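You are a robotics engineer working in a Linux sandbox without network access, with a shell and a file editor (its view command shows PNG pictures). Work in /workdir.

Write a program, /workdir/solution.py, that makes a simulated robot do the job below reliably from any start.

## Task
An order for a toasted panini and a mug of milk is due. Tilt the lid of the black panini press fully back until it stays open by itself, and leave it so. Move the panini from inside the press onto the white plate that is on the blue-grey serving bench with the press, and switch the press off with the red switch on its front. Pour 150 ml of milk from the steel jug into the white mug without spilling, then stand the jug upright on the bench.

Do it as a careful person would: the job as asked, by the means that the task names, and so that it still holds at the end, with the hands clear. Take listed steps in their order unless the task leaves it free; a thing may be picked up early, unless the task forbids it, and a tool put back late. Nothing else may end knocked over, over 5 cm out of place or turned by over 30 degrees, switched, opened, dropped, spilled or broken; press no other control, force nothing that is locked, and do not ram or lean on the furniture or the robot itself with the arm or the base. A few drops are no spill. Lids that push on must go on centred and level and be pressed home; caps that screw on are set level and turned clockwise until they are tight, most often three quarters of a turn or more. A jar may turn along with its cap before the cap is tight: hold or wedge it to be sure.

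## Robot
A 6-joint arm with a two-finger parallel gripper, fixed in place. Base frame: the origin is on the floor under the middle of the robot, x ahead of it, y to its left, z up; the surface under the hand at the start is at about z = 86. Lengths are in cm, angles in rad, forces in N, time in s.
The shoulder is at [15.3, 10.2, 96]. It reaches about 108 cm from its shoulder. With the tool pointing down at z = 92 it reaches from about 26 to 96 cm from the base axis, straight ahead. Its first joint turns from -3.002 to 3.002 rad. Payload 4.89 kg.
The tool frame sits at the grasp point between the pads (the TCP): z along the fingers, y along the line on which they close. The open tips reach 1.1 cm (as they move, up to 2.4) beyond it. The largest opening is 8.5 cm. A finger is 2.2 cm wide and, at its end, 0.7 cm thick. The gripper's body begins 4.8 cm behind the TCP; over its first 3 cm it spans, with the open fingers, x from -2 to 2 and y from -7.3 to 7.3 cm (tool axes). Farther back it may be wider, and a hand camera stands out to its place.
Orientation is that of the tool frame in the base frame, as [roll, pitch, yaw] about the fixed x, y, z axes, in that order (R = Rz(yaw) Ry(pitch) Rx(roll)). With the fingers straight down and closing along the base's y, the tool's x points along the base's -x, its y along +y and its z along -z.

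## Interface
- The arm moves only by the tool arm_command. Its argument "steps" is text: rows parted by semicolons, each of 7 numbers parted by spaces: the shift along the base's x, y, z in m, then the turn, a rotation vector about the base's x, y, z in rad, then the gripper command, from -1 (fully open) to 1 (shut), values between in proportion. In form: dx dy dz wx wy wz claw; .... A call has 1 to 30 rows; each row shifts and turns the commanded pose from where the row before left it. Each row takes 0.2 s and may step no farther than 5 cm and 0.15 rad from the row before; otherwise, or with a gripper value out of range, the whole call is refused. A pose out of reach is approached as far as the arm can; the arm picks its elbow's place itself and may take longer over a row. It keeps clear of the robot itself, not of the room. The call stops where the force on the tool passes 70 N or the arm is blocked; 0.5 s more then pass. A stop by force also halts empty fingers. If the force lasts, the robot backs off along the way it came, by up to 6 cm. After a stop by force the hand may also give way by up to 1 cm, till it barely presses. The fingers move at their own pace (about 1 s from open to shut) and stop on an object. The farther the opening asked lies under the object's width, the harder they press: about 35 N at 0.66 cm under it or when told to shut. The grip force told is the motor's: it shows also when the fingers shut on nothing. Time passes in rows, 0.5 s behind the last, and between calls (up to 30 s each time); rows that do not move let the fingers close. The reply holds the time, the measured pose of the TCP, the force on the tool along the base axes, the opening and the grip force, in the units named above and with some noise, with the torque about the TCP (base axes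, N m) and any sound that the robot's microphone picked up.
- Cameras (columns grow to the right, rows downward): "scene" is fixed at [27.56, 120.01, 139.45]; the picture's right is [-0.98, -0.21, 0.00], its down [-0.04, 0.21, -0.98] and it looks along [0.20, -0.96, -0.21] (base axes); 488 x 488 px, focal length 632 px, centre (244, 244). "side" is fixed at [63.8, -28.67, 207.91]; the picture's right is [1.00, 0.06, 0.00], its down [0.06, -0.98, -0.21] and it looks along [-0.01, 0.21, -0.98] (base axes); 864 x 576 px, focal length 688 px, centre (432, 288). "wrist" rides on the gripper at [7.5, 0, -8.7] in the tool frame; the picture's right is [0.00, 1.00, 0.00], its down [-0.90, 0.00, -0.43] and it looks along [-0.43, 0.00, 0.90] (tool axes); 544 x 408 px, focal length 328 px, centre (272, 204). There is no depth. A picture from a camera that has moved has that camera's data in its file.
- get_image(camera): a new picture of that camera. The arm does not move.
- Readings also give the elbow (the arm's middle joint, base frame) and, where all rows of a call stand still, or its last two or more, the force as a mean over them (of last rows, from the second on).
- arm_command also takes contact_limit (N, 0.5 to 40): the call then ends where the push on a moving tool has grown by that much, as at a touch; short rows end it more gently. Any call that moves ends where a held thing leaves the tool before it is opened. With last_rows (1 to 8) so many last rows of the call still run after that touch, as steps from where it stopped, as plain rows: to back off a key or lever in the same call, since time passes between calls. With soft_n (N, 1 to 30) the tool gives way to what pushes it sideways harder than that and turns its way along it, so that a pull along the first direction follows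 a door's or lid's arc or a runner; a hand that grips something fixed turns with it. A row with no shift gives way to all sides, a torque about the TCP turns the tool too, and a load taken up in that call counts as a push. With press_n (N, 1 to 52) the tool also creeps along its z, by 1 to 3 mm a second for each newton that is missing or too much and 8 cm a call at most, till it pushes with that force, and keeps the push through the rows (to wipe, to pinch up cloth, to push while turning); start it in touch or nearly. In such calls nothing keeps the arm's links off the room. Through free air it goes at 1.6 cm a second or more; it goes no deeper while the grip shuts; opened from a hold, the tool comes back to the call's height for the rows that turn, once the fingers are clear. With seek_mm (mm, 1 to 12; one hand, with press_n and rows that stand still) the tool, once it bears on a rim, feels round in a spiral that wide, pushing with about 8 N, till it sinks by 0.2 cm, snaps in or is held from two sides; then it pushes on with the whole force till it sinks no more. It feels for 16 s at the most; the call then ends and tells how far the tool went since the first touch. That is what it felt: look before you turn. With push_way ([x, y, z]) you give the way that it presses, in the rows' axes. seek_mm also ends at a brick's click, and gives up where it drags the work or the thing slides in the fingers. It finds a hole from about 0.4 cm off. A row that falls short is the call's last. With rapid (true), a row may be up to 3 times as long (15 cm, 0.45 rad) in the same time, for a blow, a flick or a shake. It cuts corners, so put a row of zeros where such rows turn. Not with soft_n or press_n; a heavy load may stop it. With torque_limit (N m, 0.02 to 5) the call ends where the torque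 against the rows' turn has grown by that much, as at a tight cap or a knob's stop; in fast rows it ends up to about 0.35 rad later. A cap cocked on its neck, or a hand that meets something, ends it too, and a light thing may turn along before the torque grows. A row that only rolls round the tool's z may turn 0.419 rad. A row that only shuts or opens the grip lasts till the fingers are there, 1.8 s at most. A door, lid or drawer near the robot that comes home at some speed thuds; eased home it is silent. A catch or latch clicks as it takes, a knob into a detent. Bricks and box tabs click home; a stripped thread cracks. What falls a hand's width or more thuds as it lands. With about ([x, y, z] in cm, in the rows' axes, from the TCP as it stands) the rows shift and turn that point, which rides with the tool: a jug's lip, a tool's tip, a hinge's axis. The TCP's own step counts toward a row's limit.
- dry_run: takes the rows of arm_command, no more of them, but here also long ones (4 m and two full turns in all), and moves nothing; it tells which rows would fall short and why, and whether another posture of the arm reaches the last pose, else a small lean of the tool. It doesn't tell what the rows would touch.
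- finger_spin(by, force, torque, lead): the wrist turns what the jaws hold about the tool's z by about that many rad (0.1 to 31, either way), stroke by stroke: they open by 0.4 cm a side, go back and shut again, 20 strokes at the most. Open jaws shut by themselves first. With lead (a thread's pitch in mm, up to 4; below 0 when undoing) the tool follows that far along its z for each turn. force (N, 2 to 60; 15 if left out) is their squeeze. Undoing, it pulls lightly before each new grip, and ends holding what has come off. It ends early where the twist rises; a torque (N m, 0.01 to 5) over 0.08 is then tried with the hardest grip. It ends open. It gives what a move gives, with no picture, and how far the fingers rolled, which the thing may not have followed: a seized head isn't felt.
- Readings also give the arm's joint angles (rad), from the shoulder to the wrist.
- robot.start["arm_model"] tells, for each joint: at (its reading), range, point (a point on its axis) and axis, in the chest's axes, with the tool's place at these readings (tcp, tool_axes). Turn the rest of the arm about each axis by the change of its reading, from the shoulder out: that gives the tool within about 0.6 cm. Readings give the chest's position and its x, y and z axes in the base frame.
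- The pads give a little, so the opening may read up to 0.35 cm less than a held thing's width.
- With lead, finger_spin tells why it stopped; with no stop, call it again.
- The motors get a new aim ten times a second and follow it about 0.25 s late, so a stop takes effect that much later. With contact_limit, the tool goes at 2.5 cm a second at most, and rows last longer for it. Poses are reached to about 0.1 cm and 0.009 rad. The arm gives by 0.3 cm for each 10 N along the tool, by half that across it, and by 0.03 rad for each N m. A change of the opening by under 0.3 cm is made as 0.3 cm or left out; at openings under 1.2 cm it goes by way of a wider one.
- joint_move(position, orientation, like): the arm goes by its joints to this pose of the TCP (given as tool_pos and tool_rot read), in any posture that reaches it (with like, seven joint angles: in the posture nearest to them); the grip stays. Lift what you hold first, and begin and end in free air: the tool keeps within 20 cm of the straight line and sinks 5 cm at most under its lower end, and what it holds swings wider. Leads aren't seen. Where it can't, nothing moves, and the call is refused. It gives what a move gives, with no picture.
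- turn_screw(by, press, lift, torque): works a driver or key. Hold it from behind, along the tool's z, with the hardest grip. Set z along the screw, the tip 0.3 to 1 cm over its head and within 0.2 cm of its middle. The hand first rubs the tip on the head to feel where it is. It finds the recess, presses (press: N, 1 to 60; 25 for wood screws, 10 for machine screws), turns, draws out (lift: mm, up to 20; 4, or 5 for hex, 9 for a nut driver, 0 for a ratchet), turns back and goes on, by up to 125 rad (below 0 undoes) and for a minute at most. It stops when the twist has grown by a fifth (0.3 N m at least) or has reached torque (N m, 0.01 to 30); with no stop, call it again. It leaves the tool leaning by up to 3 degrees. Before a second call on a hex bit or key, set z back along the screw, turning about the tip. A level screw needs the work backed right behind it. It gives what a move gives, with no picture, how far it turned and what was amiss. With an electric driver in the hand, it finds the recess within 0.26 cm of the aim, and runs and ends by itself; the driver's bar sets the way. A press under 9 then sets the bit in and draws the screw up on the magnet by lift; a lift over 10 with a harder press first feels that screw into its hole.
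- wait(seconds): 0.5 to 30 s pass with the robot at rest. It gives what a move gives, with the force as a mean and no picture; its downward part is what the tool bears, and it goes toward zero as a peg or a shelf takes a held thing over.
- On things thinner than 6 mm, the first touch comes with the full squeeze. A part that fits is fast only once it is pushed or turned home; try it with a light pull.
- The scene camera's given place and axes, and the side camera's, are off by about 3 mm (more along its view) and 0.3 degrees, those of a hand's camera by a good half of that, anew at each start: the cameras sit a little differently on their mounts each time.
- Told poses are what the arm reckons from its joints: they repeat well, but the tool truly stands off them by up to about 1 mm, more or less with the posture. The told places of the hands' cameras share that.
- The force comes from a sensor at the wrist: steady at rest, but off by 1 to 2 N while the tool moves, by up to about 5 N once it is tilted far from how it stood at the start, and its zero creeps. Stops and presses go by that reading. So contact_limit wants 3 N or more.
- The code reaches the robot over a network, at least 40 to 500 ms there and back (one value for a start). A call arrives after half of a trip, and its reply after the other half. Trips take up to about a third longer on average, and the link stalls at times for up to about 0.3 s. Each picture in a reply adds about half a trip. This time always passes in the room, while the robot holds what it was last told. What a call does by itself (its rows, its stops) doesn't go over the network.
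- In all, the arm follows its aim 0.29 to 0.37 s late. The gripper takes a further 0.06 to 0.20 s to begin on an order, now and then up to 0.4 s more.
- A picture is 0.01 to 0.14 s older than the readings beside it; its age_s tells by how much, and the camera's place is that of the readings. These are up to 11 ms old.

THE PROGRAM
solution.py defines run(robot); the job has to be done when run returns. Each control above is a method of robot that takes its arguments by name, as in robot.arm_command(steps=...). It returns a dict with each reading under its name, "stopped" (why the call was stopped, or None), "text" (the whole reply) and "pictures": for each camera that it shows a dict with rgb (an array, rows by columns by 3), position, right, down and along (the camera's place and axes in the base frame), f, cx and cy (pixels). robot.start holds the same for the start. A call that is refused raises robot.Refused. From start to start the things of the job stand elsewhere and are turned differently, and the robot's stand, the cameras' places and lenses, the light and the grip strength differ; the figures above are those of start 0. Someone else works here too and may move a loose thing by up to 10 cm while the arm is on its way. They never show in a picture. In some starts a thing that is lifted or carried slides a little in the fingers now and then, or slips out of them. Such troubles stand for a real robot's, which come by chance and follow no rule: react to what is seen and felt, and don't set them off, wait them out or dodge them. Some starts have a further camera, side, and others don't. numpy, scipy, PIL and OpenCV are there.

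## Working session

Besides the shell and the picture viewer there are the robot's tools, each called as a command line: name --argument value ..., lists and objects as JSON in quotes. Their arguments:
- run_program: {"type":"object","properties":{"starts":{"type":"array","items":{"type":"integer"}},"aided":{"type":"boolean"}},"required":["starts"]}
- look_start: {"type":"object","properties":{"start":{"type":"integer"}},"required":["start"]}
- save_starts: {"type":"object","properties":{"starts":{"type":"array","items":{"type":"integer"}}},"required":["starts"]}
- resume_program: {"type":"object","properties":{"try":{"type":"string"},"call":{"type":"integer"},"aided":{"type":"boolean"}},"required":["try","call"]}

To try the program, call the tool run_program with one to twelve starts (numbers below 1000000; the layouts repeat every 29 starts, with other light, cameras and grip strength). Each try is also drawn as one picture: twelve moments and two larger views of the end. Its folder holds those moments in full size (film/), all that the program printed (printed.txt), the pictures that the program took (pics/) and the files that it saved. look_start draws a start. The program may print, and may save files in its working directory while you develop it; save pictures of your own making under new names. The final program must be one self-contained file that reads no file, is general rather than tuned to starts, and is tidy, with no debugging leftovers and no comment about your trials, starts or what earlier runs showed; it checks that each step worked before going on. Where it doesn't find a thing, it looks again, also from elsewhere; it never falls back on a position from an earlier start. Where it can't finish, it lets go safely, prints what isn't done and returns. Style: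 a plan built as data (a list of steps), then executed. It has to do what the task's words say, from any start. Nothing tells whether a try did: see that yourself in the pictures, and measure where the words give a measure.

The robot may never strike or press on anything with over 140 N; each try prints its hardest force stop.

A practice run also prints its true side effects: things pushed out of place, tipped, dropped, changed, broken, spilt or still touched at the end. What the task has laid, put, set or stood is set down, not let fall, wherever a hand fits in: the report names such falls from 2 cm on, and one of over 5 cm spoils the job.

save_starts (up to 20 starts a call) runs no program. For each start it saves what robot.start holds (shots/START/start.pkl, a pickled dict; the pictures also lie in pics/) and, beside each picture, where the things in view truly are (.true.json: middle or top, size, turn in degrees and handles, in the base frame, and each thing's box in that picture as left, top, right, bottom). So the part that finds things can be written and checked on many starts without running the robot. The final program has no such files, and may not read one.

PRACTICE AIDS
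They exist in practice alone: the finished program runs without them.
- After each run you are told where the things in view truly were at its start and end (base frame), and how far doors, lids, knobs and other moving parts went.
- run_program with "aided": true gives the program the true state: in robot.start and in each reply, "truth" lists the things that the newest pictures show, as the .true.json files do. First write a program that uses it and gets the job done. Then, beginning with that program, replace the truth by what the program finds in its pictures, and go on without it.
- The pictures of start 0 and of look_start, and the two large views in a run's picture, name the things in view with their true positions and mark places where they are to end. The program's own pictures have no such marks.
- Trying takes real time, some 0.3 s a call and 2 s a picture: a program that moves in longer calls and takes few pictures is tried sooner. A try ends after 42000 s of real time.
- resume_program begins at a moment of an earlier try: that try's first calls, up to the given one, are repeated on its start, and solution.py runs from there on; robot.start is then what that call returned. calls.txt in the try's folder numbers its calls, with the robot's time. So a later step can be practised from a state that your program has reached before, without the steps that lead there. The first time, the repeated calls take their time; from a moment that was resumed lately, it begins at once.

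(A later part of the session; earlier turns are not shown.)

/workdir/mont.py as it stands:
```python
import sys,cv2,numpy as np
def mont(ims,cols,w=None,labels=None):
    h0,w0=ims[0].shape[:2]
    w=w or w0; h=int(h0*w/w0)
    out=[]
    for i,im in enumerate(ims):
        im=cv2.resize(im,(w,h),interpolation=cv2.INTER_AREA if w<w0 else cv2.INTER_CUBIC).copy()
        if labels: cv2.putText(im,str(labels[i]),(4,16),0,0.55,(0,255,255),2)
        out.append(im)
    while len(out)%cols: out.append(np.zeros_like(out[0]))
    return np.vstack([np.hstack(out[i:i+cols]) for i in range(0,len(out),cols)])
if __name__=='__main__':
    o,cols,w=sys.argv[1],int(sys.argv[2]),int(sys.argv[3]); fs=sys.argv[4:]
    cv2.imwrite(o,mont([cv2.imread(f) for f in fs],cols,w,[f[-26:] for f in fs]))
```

View /workdir/view/ends_059.png

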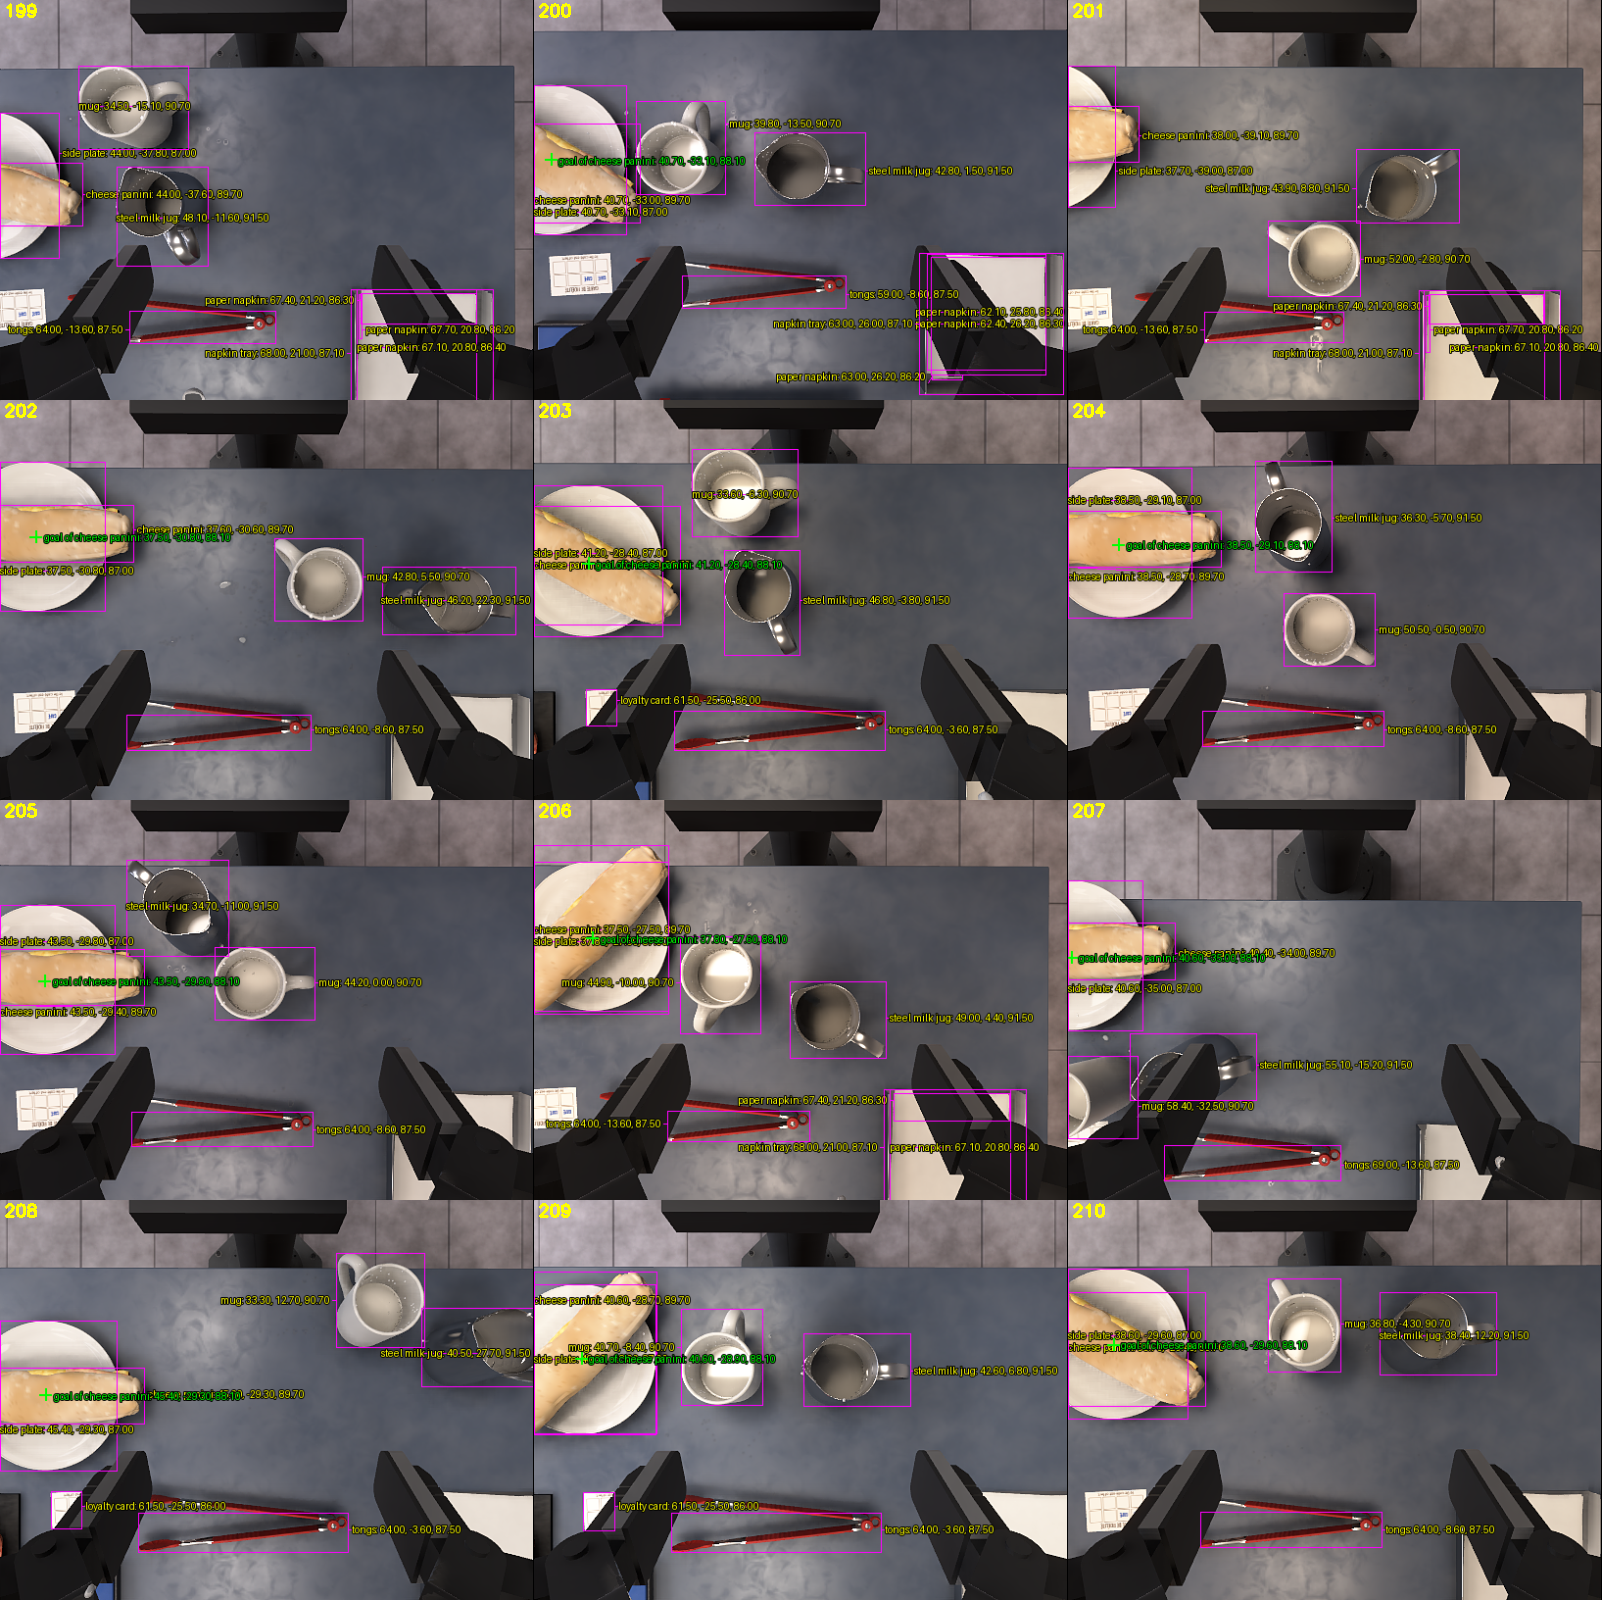

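View /workdir/view/mid_059.png

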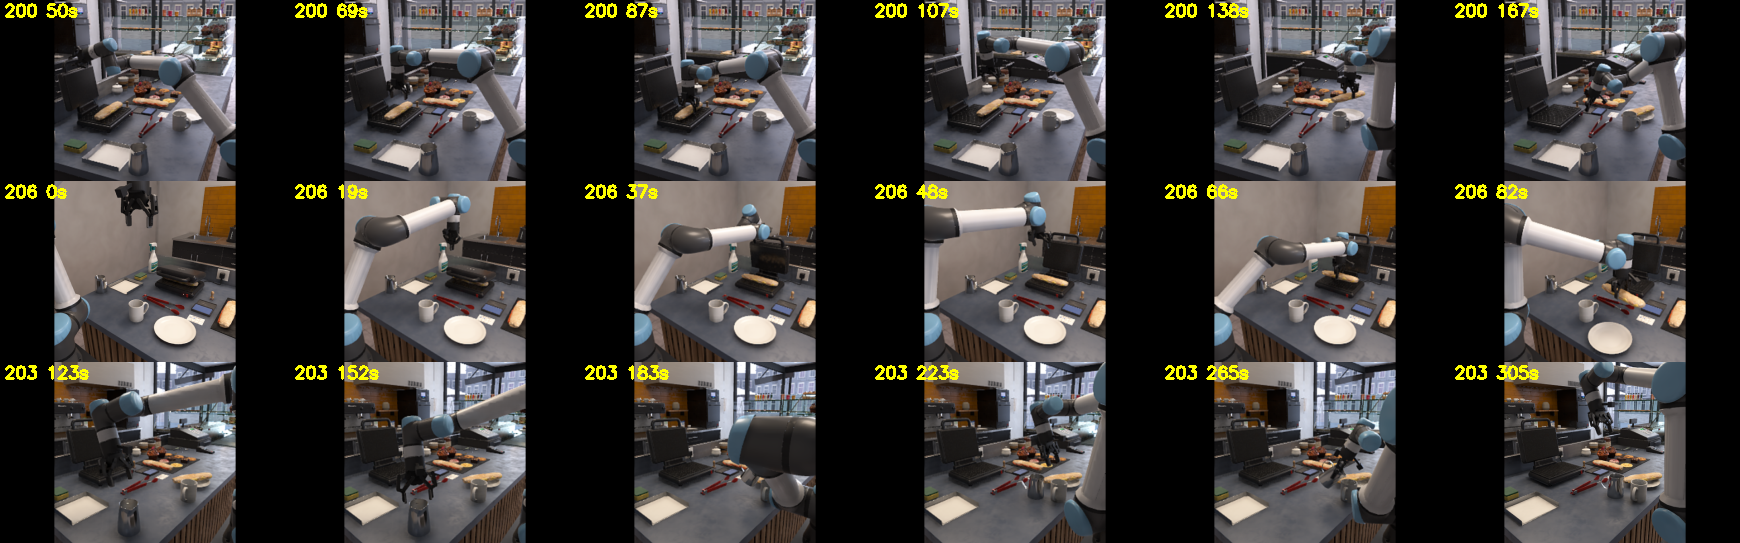

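```bash
cd /workdir && python3 - <<'E'
import glob,cv2,numpy as np
from mont import mont
fs=sorted(glob.glob('runs/059_start203/pics/*_wrist.png'))
sel=fs[-25:-16]+fs[-4:-3]
fs7=sorted(glob.glob('runs/059_start207/pics/*_wrist.png'))
sel+=fs7[-4:-2]
cv2.imwrite('view/b203.png',mont([cv2.imread(f) for f in sel],4,380,[f[14:17]+' '+f[-13:-10] for f in sel]))
E
grep -c "jug has slid" runs/05[89]_start*/printed.txt | grep -v ':0' | wc -l; grep -h "mug holds" runs/05[89]_start*/printed.txt | awk '{print $5}' | sort -n | tr '\n' ' '; grep -l "left the tool" runs/05[89]_start*/printed.txt
```

```text
9
146 146 148 148 149 149 149 149 149 149 150 151 151 151 151 151 152 152 153 153 153 153 153 155 runs/058_start191/printed.txt
runs/058_start194/printed.txt
runs/059_start200/printed.txt
```

View /workdir/view/b203.png

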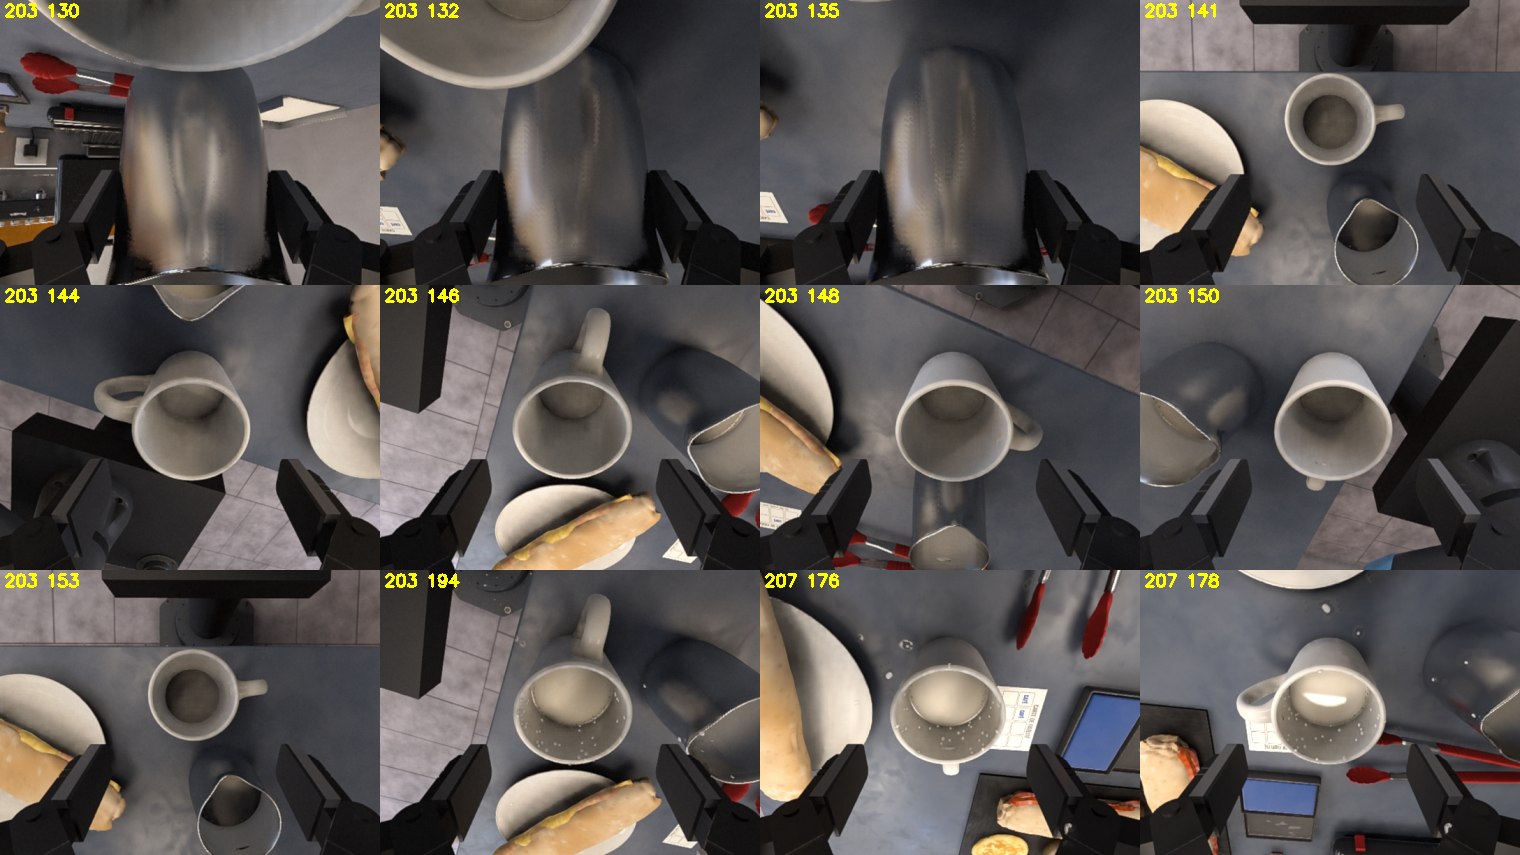

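```bash
cd /workdir && python3 - <<'E'
import glob,cv2,numpy as np
from mont import mont
fs=sorted(glob.glob('runs/058_start194/pics/*_wrist.png'))
sel=[f for f in fs if 112<=int(f[-13:-10])<=142]
print([f[-13:-10] for f in sel])
cv2.imwrite('view/b194.png',mont([cv2.imread(f) for f in sel],5,300,[f[-13:-10] for f in sel]))
E
```

```text
['113', '117', '121', '126', '128', '135', '137', '139', '142']
```

View /workdir/view/b194.png

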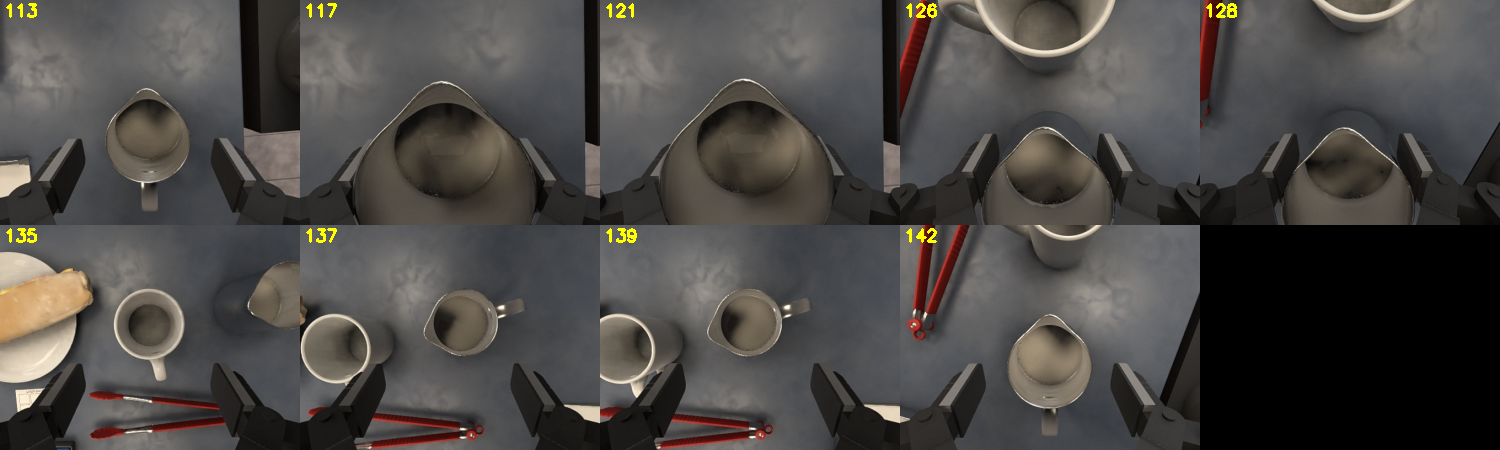

